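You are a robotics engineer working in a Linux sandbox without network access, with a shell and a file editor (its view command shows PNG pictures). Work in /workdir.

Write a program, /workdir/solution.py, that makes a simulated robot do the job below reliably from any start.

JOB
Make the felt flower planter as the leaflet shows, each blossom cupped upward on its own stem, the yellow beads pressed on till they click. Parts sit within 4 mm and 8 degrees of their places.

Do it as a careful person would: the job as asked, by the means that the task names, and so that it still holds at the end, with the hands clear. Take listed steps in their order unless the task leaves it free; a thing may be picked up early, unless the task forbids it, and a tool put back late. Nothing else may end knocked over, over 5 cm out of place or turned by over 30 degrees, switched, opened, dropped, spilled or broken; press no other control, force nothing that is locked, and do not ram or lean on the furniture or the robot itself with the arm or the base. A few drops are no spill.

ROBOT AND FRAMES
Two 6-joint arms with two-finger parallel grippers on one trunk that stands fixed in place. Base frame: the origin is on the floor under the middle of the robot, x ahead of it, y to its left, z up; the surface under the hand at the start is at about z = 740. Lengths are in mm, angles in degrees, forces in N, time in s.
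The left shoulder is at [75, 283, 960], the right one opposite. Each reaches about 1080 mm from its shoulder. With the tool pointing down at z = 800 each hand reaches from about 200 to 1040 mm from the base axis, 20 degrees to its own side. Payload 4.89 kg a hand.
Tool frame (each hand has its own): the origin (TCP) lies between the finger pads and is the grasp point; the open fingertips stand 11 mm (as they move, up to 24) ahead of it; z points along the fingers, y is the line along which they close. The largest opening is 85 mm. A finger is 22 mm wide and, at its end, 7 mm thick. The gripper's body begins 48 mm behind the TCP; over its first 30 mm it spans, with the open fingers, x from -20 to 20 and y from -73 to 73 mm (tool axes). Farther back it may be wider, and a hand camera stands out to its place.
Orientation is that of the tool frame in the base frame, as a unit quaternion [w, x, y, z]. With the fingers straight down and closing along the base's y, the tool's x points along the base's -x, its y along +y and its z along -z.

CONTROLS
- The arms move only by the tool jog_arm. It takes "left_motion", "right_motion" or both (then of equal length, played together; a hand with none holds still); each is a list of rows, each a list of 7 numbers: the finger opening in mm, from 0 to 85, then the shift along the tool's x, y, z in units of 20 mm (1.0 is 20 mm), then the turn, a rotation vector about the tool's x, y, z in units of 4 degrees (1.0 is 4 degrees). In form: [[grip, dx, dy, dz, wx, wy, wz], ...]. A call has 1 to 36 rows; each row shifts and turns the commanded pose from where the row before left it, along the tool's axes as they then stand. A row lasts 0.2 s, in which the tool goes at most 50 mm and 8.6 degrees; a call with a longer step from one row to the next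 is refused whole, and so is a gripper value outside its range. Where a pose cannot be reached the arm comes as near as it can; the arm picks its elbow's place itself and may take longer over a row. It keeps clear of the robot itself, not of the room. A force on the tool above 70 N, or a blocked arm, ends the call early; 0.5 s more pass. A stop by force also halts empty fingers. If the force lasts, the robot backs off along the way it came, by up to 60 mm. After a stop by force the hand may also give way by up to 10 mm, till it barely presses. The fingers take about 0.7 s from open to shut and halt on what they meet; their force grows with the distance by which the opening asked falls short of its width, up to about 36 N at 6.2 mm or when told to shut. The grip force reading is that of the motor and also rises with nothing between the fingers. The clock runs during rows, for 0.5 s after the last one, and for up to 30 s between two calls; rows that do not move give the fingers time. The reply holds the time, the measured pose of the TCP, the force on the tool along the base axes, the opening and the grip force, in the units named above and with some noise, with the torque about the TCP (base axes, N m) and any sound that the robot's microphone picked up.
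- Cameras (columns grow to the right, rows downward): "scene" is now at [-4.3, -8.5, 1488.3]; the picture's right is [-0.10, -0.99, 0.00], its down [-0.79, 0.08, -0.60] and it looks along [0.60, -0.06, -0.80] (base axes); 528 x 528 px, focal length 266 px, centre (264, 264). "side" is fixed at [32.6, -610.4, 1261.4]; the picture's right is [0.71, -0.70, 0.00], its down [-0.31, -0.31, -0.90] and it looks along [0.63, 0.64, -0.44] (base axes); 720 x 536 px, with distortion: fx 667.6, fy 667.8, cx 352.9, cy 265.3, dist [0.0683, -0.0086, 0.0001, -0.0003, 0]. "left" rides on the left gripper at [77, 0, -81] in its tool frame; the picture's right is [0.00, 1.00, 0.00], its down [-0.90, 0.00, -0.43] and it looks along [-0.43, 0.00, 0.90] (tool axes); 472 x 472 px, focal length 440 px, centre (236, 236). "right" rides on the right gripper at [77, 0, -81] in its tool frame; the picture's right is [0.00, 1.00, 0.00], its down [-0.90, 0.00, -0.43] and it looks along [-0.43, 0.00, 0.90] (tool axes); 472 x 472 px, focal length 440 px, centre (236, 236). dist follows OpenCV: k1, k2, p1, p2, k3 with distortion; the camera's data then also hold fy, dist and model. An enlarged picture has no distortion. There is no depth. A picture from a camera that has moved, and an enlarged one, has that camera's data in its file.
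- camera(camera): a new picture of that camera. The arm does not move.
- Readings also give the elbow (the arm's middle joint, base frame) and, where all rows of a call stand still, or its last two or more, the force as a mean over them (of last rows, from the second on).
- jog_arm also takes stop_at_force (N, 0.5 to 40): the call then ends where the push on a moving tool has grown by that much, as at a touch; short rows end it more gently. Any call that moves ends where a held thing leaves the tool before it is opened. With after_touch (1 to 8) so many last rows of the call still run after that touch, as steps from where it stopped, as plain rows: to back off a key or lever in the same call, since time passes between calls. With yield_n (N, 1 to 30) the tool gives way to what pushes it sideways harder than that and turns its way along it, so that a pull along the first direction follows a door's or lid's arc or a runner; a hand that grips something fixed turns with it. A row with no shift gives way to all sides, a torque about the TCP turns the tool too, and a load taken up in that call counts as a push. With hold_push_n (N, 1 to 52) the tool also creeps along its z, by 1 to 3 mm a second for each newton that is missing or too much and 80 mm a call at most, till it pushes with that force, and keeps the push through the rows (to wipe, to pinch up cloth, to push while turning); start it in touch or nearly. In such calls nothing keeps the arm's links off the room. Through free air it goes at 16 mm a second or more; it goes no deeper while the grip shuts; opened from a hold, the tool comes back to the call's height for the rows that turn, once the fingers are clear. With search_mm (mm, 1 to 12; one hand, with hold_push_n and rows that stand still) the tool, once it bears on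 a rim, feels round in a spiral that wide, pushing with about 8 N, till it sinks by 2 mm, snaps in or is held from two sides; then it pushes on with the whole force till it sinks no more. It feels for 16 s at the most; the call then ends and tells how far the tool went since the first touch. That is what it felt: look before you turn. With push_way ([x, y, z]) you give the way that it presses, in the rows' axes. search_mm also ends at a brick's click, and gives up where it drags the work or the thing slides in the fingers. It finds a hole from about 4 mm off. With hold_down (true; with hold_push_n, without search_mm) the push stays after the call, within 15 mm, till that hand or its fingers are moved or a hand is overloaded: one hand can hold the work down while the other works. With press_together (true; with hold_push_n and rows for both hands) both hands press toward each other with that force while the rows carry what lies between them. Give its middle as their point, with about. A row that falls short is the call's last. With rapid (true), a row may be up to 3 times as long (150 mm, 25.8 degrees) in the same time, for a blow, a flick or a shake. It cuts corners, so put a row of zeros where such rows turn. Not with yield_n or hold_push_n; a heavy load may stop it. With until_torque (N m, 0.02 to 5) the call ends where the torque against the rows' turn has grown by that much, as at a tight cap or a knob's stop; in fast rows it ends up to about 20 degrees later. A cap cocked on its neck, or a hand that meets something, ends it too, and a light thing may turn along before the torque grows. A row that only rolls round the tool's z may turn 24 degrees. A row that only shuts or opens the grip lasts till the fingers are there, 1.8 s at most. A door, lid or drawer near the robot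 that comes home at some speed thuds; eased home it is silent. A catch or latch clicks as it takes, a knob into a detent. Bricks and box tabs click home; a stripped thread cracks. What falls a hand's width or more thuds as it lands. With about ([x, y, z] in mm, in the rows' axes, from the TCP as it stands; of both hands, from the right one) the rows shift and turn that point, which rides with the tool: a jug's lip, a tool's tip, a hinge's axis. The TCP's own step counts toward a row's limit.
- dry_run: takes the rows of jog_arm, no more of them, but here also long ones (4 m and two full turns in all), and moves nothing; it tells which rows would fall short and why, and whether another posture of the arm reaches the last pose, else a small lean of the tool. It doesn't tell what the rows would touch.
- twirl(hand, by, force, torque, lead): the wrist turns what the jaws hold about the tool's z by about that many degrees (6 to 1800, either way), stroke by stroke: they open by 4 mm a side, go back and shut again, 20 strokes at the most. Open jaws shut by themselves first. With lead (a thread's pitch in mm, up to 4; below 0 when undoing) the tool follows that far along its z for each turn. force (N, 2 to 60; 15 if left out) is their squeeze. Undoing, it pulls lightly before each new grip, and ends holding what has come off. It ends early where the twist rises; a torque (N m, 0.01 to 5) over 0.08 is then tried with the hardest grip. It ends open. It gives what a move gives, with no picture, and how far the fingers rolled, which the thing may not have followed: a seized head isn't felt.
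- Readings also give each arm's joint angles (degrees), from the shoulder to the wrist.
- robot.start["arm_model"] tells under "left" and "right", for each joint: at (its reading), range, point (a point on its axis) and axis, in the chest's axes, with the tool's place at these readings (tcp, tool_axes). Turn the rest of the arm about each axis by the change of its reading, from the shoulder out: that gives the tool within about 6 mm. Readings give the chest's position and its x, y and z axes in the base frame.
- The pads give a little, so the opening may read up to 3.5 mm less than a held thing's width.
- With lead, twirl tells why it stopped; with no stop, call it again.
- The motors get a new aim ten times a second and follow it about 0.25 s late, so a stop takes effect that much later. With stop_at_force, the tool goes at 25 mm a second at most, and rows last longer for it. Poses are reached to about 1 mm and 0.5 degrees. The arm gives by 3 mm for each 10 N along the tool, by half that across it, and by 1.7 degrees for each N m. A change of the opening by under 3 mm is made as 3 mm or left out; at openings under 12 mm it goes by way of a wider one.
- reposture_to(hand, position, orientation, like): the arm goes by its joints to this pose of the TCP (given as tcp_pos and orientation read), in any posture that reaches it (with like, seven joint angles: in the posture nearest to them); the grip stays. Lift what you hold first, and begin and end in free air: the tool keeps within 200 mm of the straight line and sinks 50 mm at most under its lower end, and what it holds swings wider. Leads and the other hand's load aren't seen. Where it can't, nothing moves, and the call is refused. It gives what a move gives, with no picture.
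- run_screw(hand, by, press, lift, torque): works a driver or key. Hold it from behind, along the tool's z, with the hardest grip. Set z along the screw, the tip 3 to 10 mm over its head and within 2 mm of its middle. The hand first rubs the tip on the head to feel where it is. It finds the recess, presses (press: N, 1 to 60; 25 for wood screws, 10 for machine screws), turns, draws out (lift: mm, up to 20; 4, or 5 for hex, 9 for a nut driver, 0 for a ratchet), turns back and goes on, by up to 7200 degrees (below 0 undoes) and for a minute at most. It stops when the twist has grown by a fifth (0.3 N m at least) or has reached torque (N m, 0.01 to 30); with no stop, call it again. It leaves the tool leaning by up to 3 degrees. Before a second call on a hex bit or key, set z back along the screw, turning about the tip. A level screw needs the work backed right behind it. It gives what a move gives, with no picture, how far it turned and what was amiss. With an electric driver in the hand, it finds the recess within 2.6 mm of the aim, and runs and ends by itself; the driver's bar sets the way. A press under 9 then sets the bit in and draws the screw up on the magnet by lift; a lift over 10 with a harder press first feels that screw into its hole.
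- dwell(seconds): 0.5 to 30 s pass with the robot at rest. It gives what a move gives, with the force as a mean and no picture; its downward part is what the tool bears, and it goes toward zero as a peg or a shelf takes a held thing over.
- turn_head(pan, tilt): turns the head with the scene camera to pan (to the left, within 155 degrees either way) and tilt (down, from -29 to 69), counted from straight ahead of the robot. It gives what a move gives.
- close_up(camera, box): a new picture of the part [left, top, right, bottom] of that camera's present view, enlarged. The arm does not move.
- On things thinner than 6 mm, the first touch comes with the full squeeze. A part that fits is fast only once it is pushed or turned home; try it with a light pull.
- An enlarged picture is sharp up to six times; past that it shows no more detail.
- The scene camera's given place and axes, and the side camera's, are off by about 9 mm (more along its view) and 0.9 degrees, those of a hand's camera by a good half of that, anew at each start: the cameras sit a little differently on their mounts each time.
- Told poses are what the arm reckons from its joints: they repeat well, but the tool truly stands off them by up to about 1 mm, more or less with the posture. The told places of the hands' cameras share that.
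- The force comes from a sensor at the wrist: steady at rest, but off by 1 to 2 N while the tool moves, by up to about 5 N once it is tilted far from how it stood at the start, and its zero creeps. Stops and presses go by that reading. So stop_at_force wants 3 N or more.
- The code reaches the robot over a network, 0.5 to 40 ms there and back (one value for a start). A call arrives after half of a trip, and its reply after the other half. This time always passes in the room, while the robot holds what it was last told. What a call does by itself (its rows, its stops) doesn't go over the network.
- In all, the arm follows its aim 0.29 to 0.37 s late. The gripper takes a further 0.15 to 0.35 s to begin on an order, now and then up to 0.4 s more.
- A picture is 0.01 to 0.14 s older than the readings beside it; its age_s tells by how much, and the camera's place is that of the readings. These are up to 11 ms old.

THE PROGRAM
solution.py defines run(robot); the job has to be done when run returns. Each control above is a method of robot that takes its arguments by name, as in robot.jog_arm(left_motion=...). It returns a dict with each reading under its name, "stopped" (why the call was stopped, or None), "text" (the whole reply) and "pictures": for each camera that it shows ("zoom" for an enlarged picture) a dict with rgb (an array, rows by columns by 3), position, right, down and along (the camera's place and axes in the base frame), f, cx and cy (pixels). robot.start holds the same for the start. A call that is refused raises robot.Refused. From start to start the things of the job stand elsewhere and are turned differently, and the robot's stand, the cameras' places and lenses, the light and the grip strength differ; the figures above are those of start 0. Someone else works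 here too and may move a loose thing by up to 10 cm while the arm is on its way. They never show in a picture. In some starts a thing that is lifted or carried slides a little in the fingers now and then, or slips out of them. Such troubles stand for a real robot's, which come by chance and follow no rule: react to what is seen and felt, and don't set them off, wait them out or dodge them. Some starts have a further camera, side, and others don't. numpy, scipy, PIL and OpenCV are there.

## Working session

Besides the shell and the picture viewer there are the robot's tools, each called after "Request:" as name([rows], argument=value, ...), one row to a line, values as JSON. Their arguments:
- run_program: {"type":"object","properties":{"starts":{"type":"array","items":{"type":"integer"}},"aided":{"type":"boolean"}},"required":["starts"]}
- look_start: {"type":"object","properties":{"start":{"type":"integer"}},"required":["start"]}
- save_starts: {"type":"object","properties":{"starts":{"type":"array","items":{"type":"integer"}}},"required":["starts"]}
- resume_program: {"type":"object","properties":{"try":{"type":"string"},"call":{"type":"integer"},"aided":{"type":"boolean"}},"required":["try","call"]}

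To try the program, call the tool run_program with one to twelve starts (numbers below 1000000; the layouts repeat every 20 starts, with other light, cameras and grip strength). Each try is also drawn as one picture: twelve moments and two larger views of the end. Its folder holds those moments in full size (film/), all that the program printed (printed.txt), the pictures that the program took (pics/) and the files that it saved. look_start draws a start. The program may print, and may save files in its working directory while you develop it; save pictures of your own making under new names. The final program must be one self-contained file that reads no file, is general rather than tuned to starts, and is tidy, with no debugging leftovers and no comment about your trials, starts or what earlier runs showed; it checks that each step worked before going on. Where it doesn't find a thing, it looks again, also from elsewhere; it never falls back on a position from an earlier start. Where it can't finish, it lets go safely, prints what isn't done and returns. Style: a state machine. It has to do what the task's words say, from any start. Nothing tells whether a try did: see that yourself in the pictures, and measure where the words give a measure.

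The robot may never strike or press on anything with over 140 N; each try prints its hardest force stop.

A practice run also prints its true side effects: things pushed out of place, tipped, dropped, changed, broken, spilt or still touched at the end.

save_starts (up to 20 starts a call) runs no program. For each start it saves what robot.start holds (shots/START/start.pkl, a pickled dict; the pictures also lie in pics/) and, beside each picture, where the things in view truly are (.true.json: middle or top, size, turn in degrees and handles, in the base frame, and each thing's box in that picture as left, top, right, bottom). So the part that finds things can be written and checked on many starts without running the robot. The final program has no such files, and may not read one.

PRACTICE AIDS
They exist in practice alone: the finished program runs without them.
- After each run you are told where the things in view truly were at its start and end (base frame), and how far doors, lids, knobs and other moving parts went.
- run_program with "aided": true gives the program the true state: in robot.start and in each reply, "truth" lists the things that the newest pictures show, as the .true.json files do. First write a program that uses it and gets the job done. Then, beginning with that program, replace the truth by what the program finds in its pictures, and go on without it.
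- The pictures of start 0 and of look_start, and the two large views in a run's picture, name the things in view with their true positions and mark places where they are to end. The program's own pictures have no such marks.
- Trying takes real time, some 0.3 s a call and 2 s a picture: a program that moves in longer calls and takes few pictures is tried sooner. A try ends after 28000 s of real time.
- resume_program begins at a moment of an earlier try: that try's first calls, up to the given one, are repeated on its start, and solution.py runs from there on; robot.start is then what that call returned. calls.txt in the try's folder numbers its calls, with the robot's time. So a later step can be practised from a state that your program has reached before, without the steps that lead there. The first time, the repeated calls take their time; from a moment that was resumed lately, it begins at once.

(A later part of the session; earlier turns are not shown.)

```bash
        yield moves_aside(part, moves, self.spare_spots(part))

    def make_plan(self, part):
        """Allows less for the leaflet, and at last lets the fingers brush a cup under the part, till there is a way."""
        def cups_under(frame):
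            return [other for other in self.placed(part)
                    if other.blossom and other.rests == 'fitted' and length(other.middle() - place(frame)) < 30]

        brushed = [[]] * len(LEAFLET_FEET) + [cups_under(part.frame)]
        for self.leaflet_foot, cups in zip(LEAFLET_FEET + LEAFLET_FEET[:1], brushed):
            pick_room = self.room(part, *cups)
            for moves in self.options(part, pick_room):
                # The cup under a small blossom or a bead in its place is allowed for in LEFT_SHORT.
                if plan := plan_transfer(self.arms, pick_room, self.room(part, *cups_under(self.home(part))), moves):
                    return plan
        raise Trouble('neither hand can get at it')

    def locate(self):
        """Plans the grasp, and measures the part again from just above it."""
        part = self.part
        plan = self.plan = self.make_plan(part)
        plan.arm.grip = plan.move.open
        self.go(plan.arm, raised(plan.pick, LOOK_HEIGHT))
        rooted = part.kind in ('leaf', 'stem') and part.rests != 'loose'
        turnable = bool(part.period) or 10 < lean(part.frame) < 170
        tilt = 0.0 if part.rests == 'loose' and lean(part.frame) < 3 else 1.5
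        fit = self.measure(part, plan.source, (2, 2, 0.3, tilt, tilt, 5 * turnable), np.zeros(3) if rooted else None)
        if not fit.good:
            part.lose()
            raise Trouble('it is not where it was')
        gripped = carry(inverse(plan.move.hold), Z * tip_reach(plan.move.width))
        yaw = rotation_vector(fit.frame @ inverse(plan.source))[2] * turnable
        stand = turn(Z * yaw) @ pose(axes=plan.source[:3, :3])
        moved = (carry(fit.frame, gripped) - carry(plan.source, gripped)) * (1, 1, 0)
        part.frame = plan.source = pose(carry(plan.source, gripped) + moved - carry(stand, gripped)) @ stand
        return State.PICK

    def pick(self):
        arm, part, plan = self.arm, self.part, self.plan
        # Where the pads have only a low rim to meet, their tips go right down to the surface.
        down = raised(plan.pick, -0.8 * (part.rests == 'loose' and part.kind != 'bead'))
        over = raised(down, arm.aim[2, 3] - down[2, 3])
        if arm.follow(between(arm.aim, over, 5) + between(over, down, 5), TOUCH) and arm.tool[2, 3] > down[2, 3] + 3:
            raise Trouble('the fingers met something on the way down')
        arm.set_grip(plan.move.shut)
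        if not arm.grip + 1 < arm.opening < plan.move.width + 3:
            raise Trouble(f'the fingers closed to {arm.opening} mm')
        arm.load, arm.width, arm.hold = part, plan.move.width, inverse(arm.tool) @ part.frame
        arm.hold[1, 3] = plan.move.hold[1, 3]
        part.rests, self.misses = 'hand', 0
        arm.move(raised(arm.aim, part.travel + 10), 10)
        return State.AIM if plan.move.home else State.SET_DOWN

    def set_down(self):
        """Puts the held part on a spare spot, from where it is taken afresh."""
        arm, part = self.arm, self.part
        self.tries[part] += 1
        if self.plan.move.home:
            part.frame = arm.tool @ arm.hold
            held = Move([raised(part.frame, 60)], [], arm.hold, arm.width)
            plan = plan_transfer([arm], self.room(), self.room(), moves_aside(part, [held], self.spare_spots(part)))
            if plan is None:
                raise Trouble('there is no spot to put it down')
            self.plan = plan
        put = self.plan.goal @ inverse(arm.hold)
        self.go(arm, raised(put, 15))
        arm.move(raised(put, -0.5), 3, TOUCH)
        self.let_go()
        part.lose()
        arm.move(arm.aim @ shift(z=-50), 15)
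        return State.CHOOSE

    # Fitting a part ---------------------------------------------------------------------------

    def aim(self):
        """Measures the part in the hand, and its hole or pin, in one picture."""
        arm, part = self.arm, self.part
        entry = pose(carry(self.home(part), Z * part.travel), self.plan.goal[:3, :3])
        back, up = HOVER[part.kind]
        hover = entry @ inverse(arm.hold)
        hover = pose(Z * up - back * unit(hover[:3, 0] * (1, 1, 0))) @ hover
        room = self.room()
        self.go(arm, next((tool for by in range(0, 80, 8) if room.for_arm(arm, tool := raised(hover, by)) > 8), hover))
        shape = part.held_shape(arm.opening)
        foot = carry(arm.tool @ arm.hold, shape.points[shape.points[:, 2] < 80])
        view = arm.look(np.vstack([foot, carry(entry, lathe((0, 8), (-12, 8)))]), 25 if self.misses else 6)
        self.measure_hold(view, shape)
        self.entry = pose((*self.measure_mouth(view, entry)[:2], entry[2, 3]), entry[:3, :3])
        return State.INSERT

    def measure_hold(self, view, shape):
        """Fits the part in the fingers. If it isn't where it was, it is sought where it may have slid or swung to."""
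        arm, part = self.arm, self.part
        pads = arm.tool @ shift(z=tip_reach(arm.width) - 5)
        spread = 1.5, 0.5, 1.0 if part.blossom else 0.1, 1.0, 3.0, 2.0 * bool(part.period)
        held, best = arm.tool @ arm.hold, Fit(None)
        for swung, slid in itertools.product((0, -5, 5, -10, 10, -16, 16, -24, 24), (0, 7)):
            prior = shift(z=-slid) @ pads @ turn(Y * swung) @ inverse(pads) @ held
            fit = fit_shape([(view, arm.finger_fronts())], shape, prior, spread,
                            carry(inverse(prior), place(pads)), arm.tool[:3, :3], reach=5)
            best = fit if fit.share > best.share + 0.05 else best
            if best.share > 0.62:
                break
        if not best.good:
            raise Trouble('it is not seen in the fingers')
        arm.hold = inverse(arm.tool) @ best.frame

    def measure_mouth(self, view, entry):
        """Where the hole or the pin's top is. Both are known beforehand, so one that is hidden does no harm."""
        part, hiders = self.part, self.arm.hiders()
        if part.kind in ('leaf', 'stem'):
            eyelet = eyelet_shape(part.column + 4 * (part.kind == 'stem'))
            fit = fit_shape([(view, hiders)], eyelet, entry, (1.5, 1.5, 0.1, 0, 0, 0), reach=3)
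            return place(fit.frame if fit.good else entry)
        stem = next(stem for stem in self.parts if stem.kind == 'stem' and stem.column == part.column)
        shape = stem_shape(stem.sort, stem.shape.top - (45 if part.kind == 'large' else part.travel))
        fit = fit_shape([(view, hiders)], shape, self.home(stem), (0.3, 0.3, 0.2, 1.2, 1.2, 0), np.zeros(3), reach=6)
        if not fit.good and not self.misses:
            raise Trouble('its stem is not seen')
        return carry(fit.frame if fit.good else stem.frame, Z * stem.shape.top)

    def insert(self):
        arm, part = self.arm, self.part
        entry = self.entry if part.period else pose(place(self.entry)) @ turn(Z * heading(arm.tool @ arm.hold))
        nudge = carry(turn(Z * yaw_of(arm.tool)), (*NUDGES[self.misses % len(NUDGES)], 0))
        at_mouth = pose(nudge) @ entry @ inverse(arm.hold)
        over, level = raised(at_mouth, 5), raised(at_mouth, arm.aim[2, 3] - at_mouth[2, 3])
        arm.follow(between(arm.aim, level, 15) + between(level, over, 10) + [over])
        arm.settle(over, place(arm.hold))
        arm.clicked = False
        depth = part.travel - LEFT_SHORT.get(part.kind, -1.0)
        touched = arm.move(raised(arm.aim, at_mouth[2, 3] - depth - arm.aim[2, 3]), 2, TOUCH)
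        reached = at_mouth[2, 3] - arm.tool[2, 3]
        if touched and reached < min(depth - 1, 4.5):
            # The touch tells how far the part stands out of the fingers, which one picture can't.
            if reached < -0.5:
                arm.hold = inverse(arm.tool) @ raised(arm.tool @ arm.hold, reached - 1)
            arm.move(raised(arm.aim, 8), 4)
            raise Trouble(f'it stopped {depth - reached:.0f} mm short')
        self.let_go()
        part.rests, part.clicked = 'fitted', arm.clicked
        arm.move(raised(arm.aim, LOOK_HEIGHT), 20)
        if lean(arm.tool) < 165:
            return State.CHOOSE
        return State.PRESS if part.kind == 'bead' and not part.clicked else State.VERIFY

    def press(self):
        """Pushes a bead home with the shut fingertips, harder and harder till it clicks."""
        arm, part = self.arm, self.part
        seat = carry(self.home(part), Z * 2.5)
        fit = self.measure(part, pose((*place(part.frame)[:2], seat[2])), (2, 2, 0.5, 2, 2, 0))
        if not fit.good:
            part.lose()
            raise Trouble('it has not stayed on its stem')
        part.frame, arm.clicked = fit.frame, False
        arm.set_grip(0)
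        on_top = tool_pose(carry(part.frame, Z * BEAD_HEIGHT) + Z * tip_reach(0), yaw_of(arm.aim))
        arm.move(raised(on_top, 6))
        arm.move(raised(on_top, -8), 2, TOUCH)
        arm.press(PRESS_FORCES, on_top)
        part.clicked, arm.grip = arm.clicked, 30.0
        arm.move(raised(on_top, LOOK_HEIGHT - 10), 10)
        if not part.clicked:
            part.lose()
            raise Trouble('it has not clicked')
        return State.VERIFY

    def verify(self):
        """Checks that the part sits in its place. One that sits badly is taken out and fitted again."""
        part = self.part
        spread = (0.4, 0.4, 2, 2, 2, 6) if part.kind in ('leaf', 'stem') else (2, 2, 1, 3, 3, 6)
        fit = self.measure(part, self.home(part, part.frame), spread, np.zeros(3), reach=5)
        if not fit.good:
            part.lose()
            raise Trouble('it is not seen in its place')
        part.frame = fit.frame
        shift_off, turn_off = self.off_home(part)
        if part.kind != 'bead' and (shift_off > 3.5 or turn_off > 6):
            print(f'{part}: it is {shift_off:.0f} mm and {turn_off:.0f} degrees off')
            self.tries[part] += 1
            return State.LOCATE if self.tries[part] <= TRIES else State.FINISH
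        part.done = True
        return State.CHOOSE

    # Ending and starting afresh ---------------------------------------------------------------

    def recover(self):
        arm = self.arm
        giving_up = self.tries[self.part] > TRIES
        if not all(each.calibrated for each in self.arms):
            self.kit = self.kit if any(each.calibrated for each in self.arms) or giving_up else None
            return State.FINISH if giving_up else State.FIND_KIT if self.kit is None else State.CALIBRATE
        if arm.load and arm.opening > arm.grip + 1:
            self.misses += 1
            go_on = self.plan.move.home and self.misses < len(NUDGES) and not giving_up
            return State.AIM if go_on else State.SET_DOWN
        if arm.load:
            self.note_fall()
        if self.plan and arm.grip < self.plan.move.release:
            arm.set_grip(self.plan.move.release)
        arm.move(raised(arm.aim, 50), 15)
        return State.CHOOSE

    def note_fall(self):
        """The load has left the fingers. It is sought, and the parts that it may have hit are checked again."""
        arm, part = self.arm, self.part
        part.frame, arm.load = arm.tool @ arm.hold, None
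        part.lose()
        uppermost = {(other.column, other.kind == 'leaf'): other for other in self.parts if other.done}
        for other in uppermost.values():
            if other.kind != 'bead' and length((other.middle() - part.last_seen)[:2]) < 90:
                other.done = False

    def finish(self):
        if self.kit is not None:
            self.arm.follow(self.room().route(self.arm, self.arm.parking))
        return State.END


def run(robot):
    Job(robot).run()
E
python3 - <<'E'
p='/workdir/src/e_arm.py'
s=open(p).read(); i=s.index('    def push(self'); j=s.index('    def set_grip')
s=s[:i]+'''    def press(self, forces, target):
        """Presses along the tool, keeping over the target, with one force after another till something clicks."""
        still, leaning = (self.grip, 0, 0, 0, 0, 0, 0), np.zeros(3)
        for force in forces:
            if not self.clicked:
                aside = place(inverse(self.tool) @ target) * (1, 1, 0)
                self.jog([(self.grip, *aside / ROW_SHIFT, 0, 0, 0)] + [still] * 4, hold_push_n=force)
                leaning += aside
        # The arm has given under the force, so its aim lies deeper than it stands.
        self.jog([(self.grip, *(-leaning - Z * 25) / 5 / ROW_SHIFT, 0, 0, 0)] * 5)
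        self.aim = self.tool

'''+s[j:]
open(p,'w').write(s)
E
cd /workdir && dev/build.sh && python3 -m pyflakes solution.py 2>&1 | head
```

```text
1819 solution.py
python3.13: No module named pyflakes
```

```bash
cd /workdir; ls; ls dev; wc -l src/*; cat dev/build.sh; cat src/a_geometry.py src/b_kit.py
```

```text
__pycache__
dev
pics
runs
shots
solution.py
src
start0
a.png
b.png
base.py
build.sh
cal0.py
cal1.py
dbg.py
drops.py
lib0.py
lib1.py
m.png
m1.png
m13.png
m2.png
mont.py
o1.txt
o2.txt
s10.py
s11.py
s2.py
s3.py
s4.py
s5.py
s6.py
s7.py
s8.py
s9.py
scenes.png
shapes0.py
shapes1.py
solution_run012.py
t1.py
t2.py
t3.py
  108 src/a_geometry.py
  182 src/b_kit.py
  265 src/c_vision.py
  248 src/d_finding.py
  203 src/e_arm.py
  275 src/f_planning.py
  538 src/g_job.py
 1819 total
#!/bin/bash
# build.sh [tail.py ...] : joins the sources into solution.py, with optional development tails
cd /workdir; cat src/*.py "$@" > solution.py; python3 -m py_compile solution.py && wc -l solution.py
"""Builds the felt flower planter: leaves, stems, large and small blossoms, then the beads.

Lengths are in mm and angles in degrees. A pose is a 4 x 4 matrix. Every part has its own frame,
with z along its axis and the origin at its foot.
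"""
import itertools
from collections import Counter
from dataclasses import dataclass, replace
from enum import Enum, auto
from functools import lru_cache
from typing import Iterable

import cv2
import numpy as np
from scipy.optimize import least_squares, linear_sum_assignment
from scipy.spatial import cKDTree
from scipy.spatial.transform import Rotation

# ---------------------------------------------------------------------------------------------
# Poses
# ---------------------------------------------------------------------------------------------

X, Y, Z = np.eye(3)


def pose(at=(0, 0, 0), axes=np.eye(3)):
    frame = np.eye(4)
    frame[:3, :3], frame[:3, 3] = axes, at
    return frame


def shift(x=0.0, y=0.0, z=0.0):
    return pose((x, y, z))


def turn(rotation_vector):
    return pose(axes=cv2.Rodrigues(np.radians(np.asarray(rotation_vector, float)))[0])


def rotation_vector(frame):
    return Rotation.from_matrix(frame[:3, :3]).as_rotvec(degrees=True)


def inverse(frame):
    return pose(-frame[:3, :3].T @ frame[:3, 3], frame[:3, :3].T)


def carry(frame, points):
    return np.asarray(points, float) @ frame[:3, :3].T + frame[:3, 3]


def place(frame):
    return frame[:3, 3].copy()


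def length(vector):
    return float(np.linalg.norm(vector))


def unit(vector):
    return vector / max(length(vector), 1e-9)


def angle_between(a, b):
    return float(np.degrees(np.arctan2(length(np.cross(a, b)), a @ b)))


def swing(a, b):
    """The shortest turn that takes direction a to direction b."""
    axis = np.cross(a, b)
    return turn(unit(axis if length(axis) > 1e-9 else X) * angle_between(a, b))


def lean(frame):
    return angle_between(frame[:3, 2], Z)


def heading(frame):
    """The turn about z that is left once the frame is stood upright."""
    return bearing((swing(frame[:3, 2], Z) @ frame)[:3, 0])


def wrap(angle, period=360.0):
    return (angle + period / 2) % period - period / 2


def leaning(at, yaw, slope):
    """A frame whose z leans by slope toward its own -x, as seen from above."""
    return pose(at) @ turn(Z * yaw) @ turn(Y * -slope)


def bearing(vector):
    return float(np.degrees(np.arctan2(vector[1], vector[0])))


def ring(radius, z=0.0, count=32):
    angles = np.linspace(0, 2 * np.pi, count, endpoint=False)
    return np.c_[radius * np.cos(angles), radius * np.sin(angles), np.full(count, float(z))]


def lathe(*profile):
    return np.vstack([ring(radius, z) for z, radius in profile])


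def corners(low, high):
    return np.array(list(itertools.product(*zip(low, high))), float)


# ---------------------------------------------------------------------------------------------
# The kit. Its frame lies in the middle of the planter's top, with x away from the bow.
# ---------------------------------------------------------------------------------------------

# The leaflet's flowers from left to right: stem, large blossom, small blossom.
FLOWERS = (('short', 'purple', 'white'), ('long', 'pink', 'purple'),
           ('short', 'blue', 'pink'), ('long', 'white', 'blue'))
BLOSSOM_COLOURS = ('pink', 'purple', 'blue', 'white')

COLUMNS = (105.0, 35.0, -35.0, -105.0)
LEAF_ROW, STEM_ROW = -22.0, 18.0
HOLES = np.array([(x, y, 0.0) for x in (LEAF_ROW, STEM_ROW) for y in COLUMNS])
EYELET_RADII = (5.0,) * 4 + (6.0,) * 4
TABLE_TOP, BOARD_TOP, RACK_TOP, STAND_TOP = -43.0, -34.0, -18.0, -24.8

# Boxes (low corner, high corner), the highest first: planter, two racks, board, table.
FIXTURES = np.array([((-42.5, -140, -60), (42.5, 140, 0)),
                     ((120, -110, -60), (150, 110, RACK_TOP)),
                     ((120, 149, -60), (150, 327, RACK_TOP)),
                     ((-90, -340, -60), (170, 340, BOARD_TOP)),
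                     ((-900, -1500, -200), (900, 1500, TABLE_TOP))], float)
LABEL = (-88, 186, BOARD_TOP), (-68, 335, BOARD_TOP)
# The leaflet leans back behind the board; its foot is given from the nearest to the farthest it may stand.
LEAFLET_FEET, LEAFLET_SLOPE, LEAFLET_HEIGHT = (188.0, 197.0, 208.0, 225.0), 20.0, 280.0

# Where the board holds the parts' feet.
HOLDERS = {'leaf': [(135, y, -32.0) for y in (90, 30, -30, -90)],
           'stem': [(135, y, BOARD_TOP) for y in (310, 262, 214, 166)],
           'large': [(x, y, STAND_TOP) for x in (53, -35) for y in (293, 205)],
           'small': [(x, y, STAND_TOP) for x in (35, -40) for y in (-200, -278)]}
BEAD_PEGS = [(114, y, BOARD_TOP) for y in (-165, -213, -261, -309)]

LEAF_DEPTH, STEM_DEPTH, PIN, FELT = 14.0, 20.0, 16.0, 3.0
STEM_LENGTHS = {'short': 105.0, 'long': 140.0}
# The radius at which the petals' middles lie, a petal's radius, and the cup's curvature and rise.
PETALS = {'large': (18.4, 10.65, 0.0075, 0.8), 'small': (12.3, 7.15, 0.0238, -0.3)}
BLADE = ((26, 3.8), (30, 7.3), (35, 10.3), (40, 11.9), (45, 12.4), (50, 11.6), (55, 10.0), (60, 7.4),
         (65, 4.3), (71, 0.4))
BEAD_HEIGHT, BEAD_RADIUS = 14.5, 7.5
FACE_AREAS = {'leaf': 750, 'stem': 1100, 'large': 2050, 'small': 930, 'bead': 200}


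class Shape:
    """Convex pieces with their colours, and marks: rings that show as edges, with the way they face."""

    def __init__(self, pieces, colours, marks=()):
        self.pieces, self.colours, self.marks = pieces, colours, list(marks)
        heights = np.vstack(pieces)[:, 2]
        self.middle = Z * (heights.min() + heights.max()) / 2
        self.top, self.size = heights.max(), np.ptp(np.vstack(pieces), axis=0).max()
        self.points = np.vstack([piece[::2] for piece in pieces] + [np.outer(np.arange(0, self.top, 5), Z)])


def leaf_shape(sunk=False):
    blade = np.array([(x, side * half, z) for x in (-2, 2) for side in (-1, 1) for z, half in BLADE], float)
    collar = lathe((LEAF_DEPTH, 6), (25.2, 6), (26, 5.2))
    peg = lathe((0, 2), (1.5, 3), (LEAF_DEPTH, 3))
    return Shape([blade] if sunk else [blade, collar, peg], ['green', 'wood', 'wood'])


def stem_shape(size, seen_from=0.0):
    top = STEM_LENGTHS[size]
    seat = top - PIN
    pin = lathe((max(seat, seen_from), 2.5), (top - 2.5, 2.5), (top, 1.5))
    if seen_from > seat:
        return Shape([pin], ['green'])
    foot = ((seen_from, 4),) if seen_from else ((0, 3), (1.5, 4))
    return Shape([lathe(*foot, (seat - 20, 4)), lathe((seat - 20, 4), (seat - 12, 8), (seat, 8)), pin], ['green'] * 3)


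def blossom_shape(kind, colour):
    middle, radius, curve, rise = PETALS[kind]
    pieces = [lathe((1, 0.7 * middle), (FELT, 0.7 * middle))]
    for k in range(5):
        rim = carry(turn(Z * (72 * k - 90)), ring(radius) + X * middle)
        rim[:, 2] = rise + curve * (rim ** 2).sum(1)
        pieces.append(np.vstack([rim, rim + Z * FELT]))
    return Shape(pieces, [colour] * 6, [(ring(3.0, FELT + 0.3), Z), (ring(3.0), -Z)])


def bead_shape():
    """Its foot is the flat end with the chamfered hole; the other end is domed."""
    body = lathe((0, 5.5), (2.7, BEAD_RADIUS), (9.5, BEAD_RADIUS), (13.5, 6), (BEAD_HEIGHT, 2))
    return Shape([body], ['yellow'], [(ring(6, 13.5), Z), (ring(5.5), -Z), (ring(3.5), -Z)])


def eyelet_shape(number):
    return Shape([ring(EYELET_RADII[number])], ['brass'])


@dataclass(eq=False)
class Part:
    """kind is leaf, stem, large, small or bead; sort is a stem's size or a blossom's colour."""

    kind: str
    sort: str
    column: int
    frame: np.ndarray = None
    rests: str = 'loose'        # in its 'holder', 'loose', in the 'hand', or 'fitted' to the planter
    last_seen: np.ndarray = None
    clicked: bool = False
    done: bool = False

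    def __post_init__(self):
        self.shape = self.seen_shape(free=True)

    def __str__(self):
        noun = 'blossom' if self.blossom else ''
        words = (self.kind, self.sort, noun) if self.blossom else (self.sort, self.kind)
        return ' '.join(filter(None, words)) + f' of flower {self.column + 1}'

    @property
    def blossom(self):
        return self.kind in PETALS

    @property
    def colour(self):
        return self.sort if self.blossom else 'yellow' if self.kind == 'bead' else 'green'

    @property
    def period(self):
        """The turn about its axis after which the part looks the same; 0 for a round one."""
        return 72.0 if self.blossom else 180.0 if self.kind == 'leaf' else 0.0

    def seen_shape(self, free=False):
        """The shape without what is sunk in a hole."""
        sunk = not free and self.rests in ('holder', 'fitted')
        if self.kind == 'leaf':
            return leaf_shape(sunk)
        if self.kind == 'stem':
            return stem_shape(self.sort, sunk * (STEM_DEPTH if self.rests == 'fitted' else RACK_TOP - BOARD_TOP))
        return blossom_shape(self.kind, self.sort) if self.blossom else bead_shape()

    def held_shape(self, opening):
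        """What shows of the part in the fingers. A leaf held by its faces hides its blade and is squashed."""
        if self.kind != 'leaf' or opening > 6:
            return self.shape
        squash = np.clip(opening / 3.6, 0.6, 1.0), 1, 1
        return Shape([piece * squash for piece in self.shape.pieces[1:]], self.shape.colours[1:])

    @property
    def goal(self):
        """Where the part's foot belongs, in the kit's frame."""
        y = COLUMNS[self.column]
        if self.kind == 'leaf':
            return shift(LEAF_ROW, y, -LEAF_DEPTH)
        if self.kind == 'stem':
            return shift(STEM_ROW, y, -STEM_DEPTH)
        return shift(STEM_ROW, y, STEM_LENGTHS[FLOWERS[self.column][0]] - STEM_DEPTH - self.travel)

    @property
    def travel(self):
        """How far the part goes from where it first meets its hole or pin till it is home."""
        return {'leaf': LEAF_DEPTH, 'stem': STEM_DEPTH, 'large': PIN, 'small': PIN - FELT,
                'bead': PIN - 2 * FELT}[self.kind]

    def points(self):
        return carry(self.frame, self.shape.points)

    def pieces(self):
        return [carry(self.frame, piece) for piece in self.shape.pieces]

    def middle(self):
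        return carry(self.frame, self.shape.middle)

    def posed(self, middle, yaw, slope):
        return leaning(middle, yaw, slope) @ pose(-self.shape.middle)

    def lose(self):
        self.last_seen = self.last_seen if self.frame is None else self.middle()
        self.frame, self.rests = None, 'loose'


def parts_in_order():
    """The parts in the leaflet's order; within a step the low flowers come first."""
    columns = sorted(range(4), key=lambda column: STEM_LENGTHS[FLOWERS[column][0]])
    return ([Part('leaf', '', column) for column in range(4)]
            + [Part(kind, FLOWERS[column][k], column) for k, kind in enumerate(('stem', 'large', 'small'))
               for column in columns]
            + [Part('bead', '', column) for column in columns])
```

```bash
cd /workdir; cat src/c_vision.py
```

```text
# ---------------------------------------------------------------------------------------------
# Pictures
# ---------------------------------------------------------------------------------------------

# Colours as (log red/green, log blue/green) once the light's cast is taken out.
HUES = {'pink': (0.62, 0.28), 'purple': (0.72, 0.98), 'blue': (-0.68, 0.40),
        'green': (-0.75, -0.58), 'yellow': (0.22, -1.25), 'wood': (0.27, -0.36)}


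def light_cast(rgb):
    """The colour of the brighter neutral surfaces in a picture."""
    pixels = rgb.reshape(-1, 3).astype(float)
    pixels = pixels[pixels.max(1) < 250]
    bright = pixels[pixels.sum(1) >= np.percentile(pixels.sum(1), 60)]
    cast = np.median(bright / bright[:, 1:2].clip(1), axis=0)
    return cast.astype(np.float32)


def likeness(rgb, colour, cast):
    """How much each pixel looks like the colour, from 0 to 1."""
    logs = np.log(rgb / cast + 6.0)
    u, v = logs[..., 0] - logs[..., 1], logs[..., 2] - logs[..., 1]
    if colour == 'white':
        neutral = np.clip(2.0 - np.hypot(u, 1.3 * (v + 0.02)) / 0.09, 0, 1)
        return neutral * np.clip((rgb[..., 1] - 60) / 30, 0, 1)
    a, b = HUES[colour]
    along = (u * a + v * b) / (a * a + b * b)
    off = np.abs(np.degrees(np.arctan2(u * b - v * a, u * a + v * b)))
    return np.clip((along - 0.25) / 0.3, 0, 1) * np.clip((23 - off) / 8, 0, 1)


def told_frame(picture):
    return pose(picture['position'], np.c_[picture['right'], picture['down'], picture['along']])


class View:
    """A picture and the pose of its camera, whose axes are right, down and along."""

    def __init__(self, picture, frame, cast):
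        self.rgb = cv2.GaussianBlur(np.ascontiguousarray(picture['rgb'], np.float32), (0, 0), 0.8)
        self.frame, self.cast = frame, cast
        self.focal = picture['f']
        self.centre = np.array([picture['cx'], picture['cy']]) - 0.5
        self.size = np.array(self.rgb.shape[1::-1])

    def thinned(self, step):
        """The view with only every so many pixels."""
        cx, cy = self.centre / step + 0.5
        return View({'rgb': self.rgb[::step, ::step], 'f': self.focal / step, 'cx': cx, 'cy': cy}, self.frame, self.cast)

    def depth(self, points):
        return (np.asarray(points) - self.frame[:3, 3]) @ self.frame[:3, 2]

    def project(self, points):
        local = (np.asarray(points) - self.frame[:3, 3]) @ self.frame[:3, :3]
        return self.centre + self.focal * local[..., :2] / np.maximum(local[..., 2:], 5.0)

    def on_level(self, pixels, z):
        slopes = (np.asarray(pixels, float) - self.centre) / self.focal
        rays = slopes @ self.frame[:3, :2].T + self.frame[:3, 2]
        return self.frame[:3, 3] + rays * (z - self.frame[2, 3]) / np.minimum(rays[..., 2:], -1e-3)

    def shows(self, pixels, margin=0):
        return np.all((pixels >= margin) & (pixels <= self.size - 1 - margin), axis=-1)

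    def box(self, points, margin):
        """A square part of the picture that shows the points with a margin (mm) round them."""
        pixels = self.project(points).clip(0, self.size)
        low, high = pixels.min(0), pixels.max(0)
        half = (high - low).max() / 2 + margin * self.focal / max(self.depth(points).mean(), 50)
        half = int(np.clip(half, self.size.min() / 12 + 1, self.size.min() / 2))
        u, v = np.clip(np.round((low + high) / 2), half, self.size - half).astype(int).tolist()
        return [u - half, v - half, u + half, v + half]

    @staticmethod
    def sample(pixels, picture):
        return cv2.remap(picture, pixels.astype(np.float32), None, cv2.INTER_LINEAR)

    def mask(self, colour):
        return likeness(self.rgb, colour, self.cast).astype(np.float32)

    def cover(self, pieces):
        """Marks the pixels that these convex pieces cover."""
        covered = np.zeros(self.rgb.shape[:2], np.uint8)
        for piece in pieces:
            hull = cv2.convexHull(self.project(piece).clip(-3e4, 3e4).astype(np.float32))
            cv2.fillConvexPoly(covered, np.round(hull * 16).astype(np.int32), 1, shift=4)
        return covered

    def lookup(self, picture, pixels):
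        column, row = np.moveaxis(np.clip(np.round(pixels).astype(int), 0, self.size - 1), -1, 0)
        return picture[row, column]


# ---------------------------------------------------------------------------------------------
# Fitting a shape's outline to a picture
# ---------------------------------------------------------------------------------------------

def hull_points(view, piece, frame, spacing):
    """Evenly spaced points on a convex piece's silhouette, and their outward normals in the picture."""
    pixels = view.project(carry(frame, piece))
    hull = cv2.convexHull(pixels.astype(np.float32), returnPoints=False)[:, 0]
    ends = np.roll(hull, -1)
    edges = pixels[ends] - pixels[hull]
    lengths = np.linalg.norm(edges, axis=1) + 1e-9
    travelled = np.r_[0, np.cumsum(lengths)]
    stops = np.linspace(0, travelled[-1], int(np.clip(travelled[-1] / spacing, 8, 300)), endpoint=False)
    edge = np.searchsorted(travelled, stops, side='right') - 1
    share = ((stops - travelled[edge]) / lengths[edge])[:, None]
    points = piece[hull[edge]] * (1 - share) + piece[ends[edge]] * share
    return points, edges[edge, ::-1] * (1, -1) / lengths[edge, None]


def outline(view, shape, frame, spacing):
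    """Points on a shape's silhouette and marks, with their normals and colours."""
    covered = view.cover([carry(frame, piece) for piece in shape.pieces])
    to_camera = unit(carry(inverse(frame), place(view.frame)))
    marks = [(mark, 'mark') for mark, facing in shape.marks if facing @ to_camera > 0.2]
    found = []
    for piece, colour in [*zip(shape.pieces, shape.colours), *marks]:
        points, normals = hull_points(view, piece, frame, spacing)
        pixels = view.project(carry(frame, points))
        keep = view.shows(pixels, 3) & ((view.lookup(covered, pixels + 2.0 * normals) == 0) | (colour == 'mark'))
        found.append((points[keep], normals[keep], np.full(keep.sum(), colour, 'U8')))
    return [np.concatenate(column) for column in zip(*found)]


class EdgeLines:
    """Short lines across a shape's outline in one view, scored for where its edge may lie."""

    STEP = 0.5

    def __init__(self, view, shape, frame, reach, hiders):
        self.view = view
        self.scale = view.focal / view.depth(carry(frame, shape.middle))
        points, normals, colours = outline(view, shape, frame, max(2.0, 0.5 * self.scale))
        pixels = view.project(carry(frame, points))
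        hidden = cv2.dilate(view.cover(hiders), np.ones((5, 5), np.uint8))
        free = view.lookup(hidden, pixels) == 0
        self.points, self.normals, self.pixels = points[free], normals[free], pixels[free]
        count = int(np.ceil((reach * self.scale + 4) / self.STEP))
        self.offsets = np.arange(-count, count + 1) * self.STEP
        if len(self.points):
            self.score(colours[free], hidden)

    def score(self, colours, hidden):
        pixels = self.pixels[:, None] + self.normals[:, None] * self.offsets[None, :, None]
        profile = self.view.sample(pixels, self.view.rgb)
        inside = np.zeros(profile.shape[:2])
        for colour in set(colours):
            lines = profile[colours == colour]
            if colour == 'brass':
                blue = lines[..., 2]
                inside[colours == colour] = np.clip((0.9 - blue / blue.max(1, keepdims=True).clip(1)) / 0.25, 0, 1)
            elif colour != 'mark':
                inside[colours == colour] = likeness(lines, colour, self.view.cast)
        near = sum(np.roll(inside, k, 1) - np.roll(inside, -k, 1) for k in (3, 5, 7)) / 3
        floor = np.where(np.isin(colours, ('white', 'mark')), 0.4, 0.08)[:, None]
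        slope = np.linalg.norm(np.gradient(np.sqrt(profile + 10), axis=1), axis=2) / self.STEP
        self.scores = np.tanh(slope / 1.2) * np.maximum(near, floor) * (slope > 0.12)
        self.scores *= (self.view.lookup(hidden, pixels) == 0) & self.view.shows(pixels, 1)
        self.scores[:, :7] = self.scores[:, -7:] = 0
        self.slope = slope

    def travel(self, frame):
        """How far the pose moves each line's point along its line, in pixels."""
        return ((self.view.project(carry(frame, self.points)) - self.pixels) * self.normals).sum(1)

    def support(self, frame, slack):
        """The sum of the best scores within slack (mm) of the pose."""
        span = int(slack * self.scale / self.STEP) + 1
        index = np.round((self.travel(frame) - self.offsets[0]) / self.STEP).astype(int)
        index = (index[:, None] + np.arange(-span, span + 1)).clip(0, len(self.offsets) - 1)
        return np.take_along_axis(self.scores, index, 1).max(1).sum()

    def edges(self, frame, width):
        """The best edge on each line within about width (mm) of the pose, its score and its slope."""
        away = (self.offsets - self.travel(frame)[:, None]) / max(width * self.scale, 1.2)
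        before, after = np.roll(self.slope, 1, 1), np.roll(self.slope, -1, 1)
        peaks = self.scores * ((self.slope >= before) & (self.slope > after))
        best = np.argmax(peaks * np.exp(-0.5 * away ** 2), axis=1)
        at = np.arange(len(best)), best
        bend = np.minimum(before[at] - 2 * self.slope[at] + after[at], -1e-6)
        fine = np.clip(0.5 * (before[at] - after[at]) / bend, -0.5, 0.5)
        return self.offsets[best] + fine * self.STEP, peaks[at], self.slope[at]


@dataclass
class Fit:
    """share is the part of the outline that lies on an edge; contrast weighs that by how clear the edges are."""

    frame: np.ndarray
    share: float = 0.0
    contrast: float = 0.0
    count: int = 0

    @property
    def good(self):
        return self.share > 0.55 and self.count >= 18


def fit_shape(sights, shape, prior, spread, pivot=None, axes=None, reach=4.0):
    """Fits a pose to the shape's outline in (view, pieces that hide it) pairs.

    spread holds how far the pose may be from the prior: three shifts along the axes and three turns
    about them, round the shape's point pivot.
    """
    centre = carry(prior, shape.middle if pivot is None else pivot)
    axes = np.eye(3) if axes is None else axes
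    shifts, turns = axes * spread[:3], axes * spread[3:]
    about_centre = pose(-centre) @ prior

    def posed(change):
        return pose(centre + shifts @ change[:3]) @ turn(turns @ change[3:]) @ about_centre

    change = np.zeros(6)
    for stage, width in enumerate((reach / 2, reach / 4, 0.5, 0.25)):
        groups = [EdgeLines(view, shape, posed(change), 2 * width + 0.5, hiders) for view, hiders in sights]
        groups = [group for group in groups if len(group.points)]
        if sum(len(group.points) for group in groups) < 12:
            return Fit(prior)
        if stage == 0:
            change = best_slide(groups, posed, shifts, reach)
            width = min(width, 1.2)
        for narrowing in (1.0, 0.8, 0.6):
            change = refine(groups, posed, change, width * narrowing)
    hits, contrasts = [], []
    for group in groups:
        found, strength, slope = group.edges(posed(change), 0.3)
        miss = (found - group.travel(posed(change))) / max(0.3 * group.scale, 0.9)
        hits.append(np.exp(-0.5 * miss ** 2) * (strength > 0.04))
        contrasts.append(hits[-1] * np.tanh((slope / 0.45) ** 2))
    hits = np.concatenate(hits)
    return Fit(posed(change), hits.mean(), np.concatenate(contrasts).mean(), len(hits))


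def best_slide(groups, posed, shifts, reach):
    """Tries shifts across the first view and keeps the one that meets the most edges."""
    ways = np.linalg.pinv(groups[0].view.frame[:3, :2].T @ shifts)
    steps = np.linspace(-reach, reach, 17)
    slides = [np.r_[ways @ step, 0, 0, 0] for step in itertools.product(steps, steps)]
    total = sum(len(group.points) for group in groups)

    def worth(slide):
        frame = posed(slide)
        return sum(group.support(frame, reach / 16) for group in groups) / total - 0.004 * slide @ slide

    return max(slides, key=worth)


def refine(groups, posed, change, width):
    """One robust Gauss-Newton step toward the nearest edges."""
    frames = [posed(change)] + [posed(change + 0.01 * step) for step in np.eye(6)]
    normal, pull = np.eye(6), -change
    for group in groups:
        found, strength, _ = group.edges(frames[0], width)
        travels = np.array([group.travel(frame) for frame in frames])
        slopes, miss = (travels[1:] - travels[0]) / 0.01, found - travels[0]
        noise = max(0.2 * group.scale, 0.6)
        weight = np.minimum(strength / 0.4, 1) / (1 + (miss / max(width * group.scale, 0.7)) ** 2) ** 2 / noise ** 2
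        normal = normal + (slopes * weight) @ slopes.T
        pull = pull + (slopes * weight) @ miss
    return change + np.linalg.solve(normal, pull)
```

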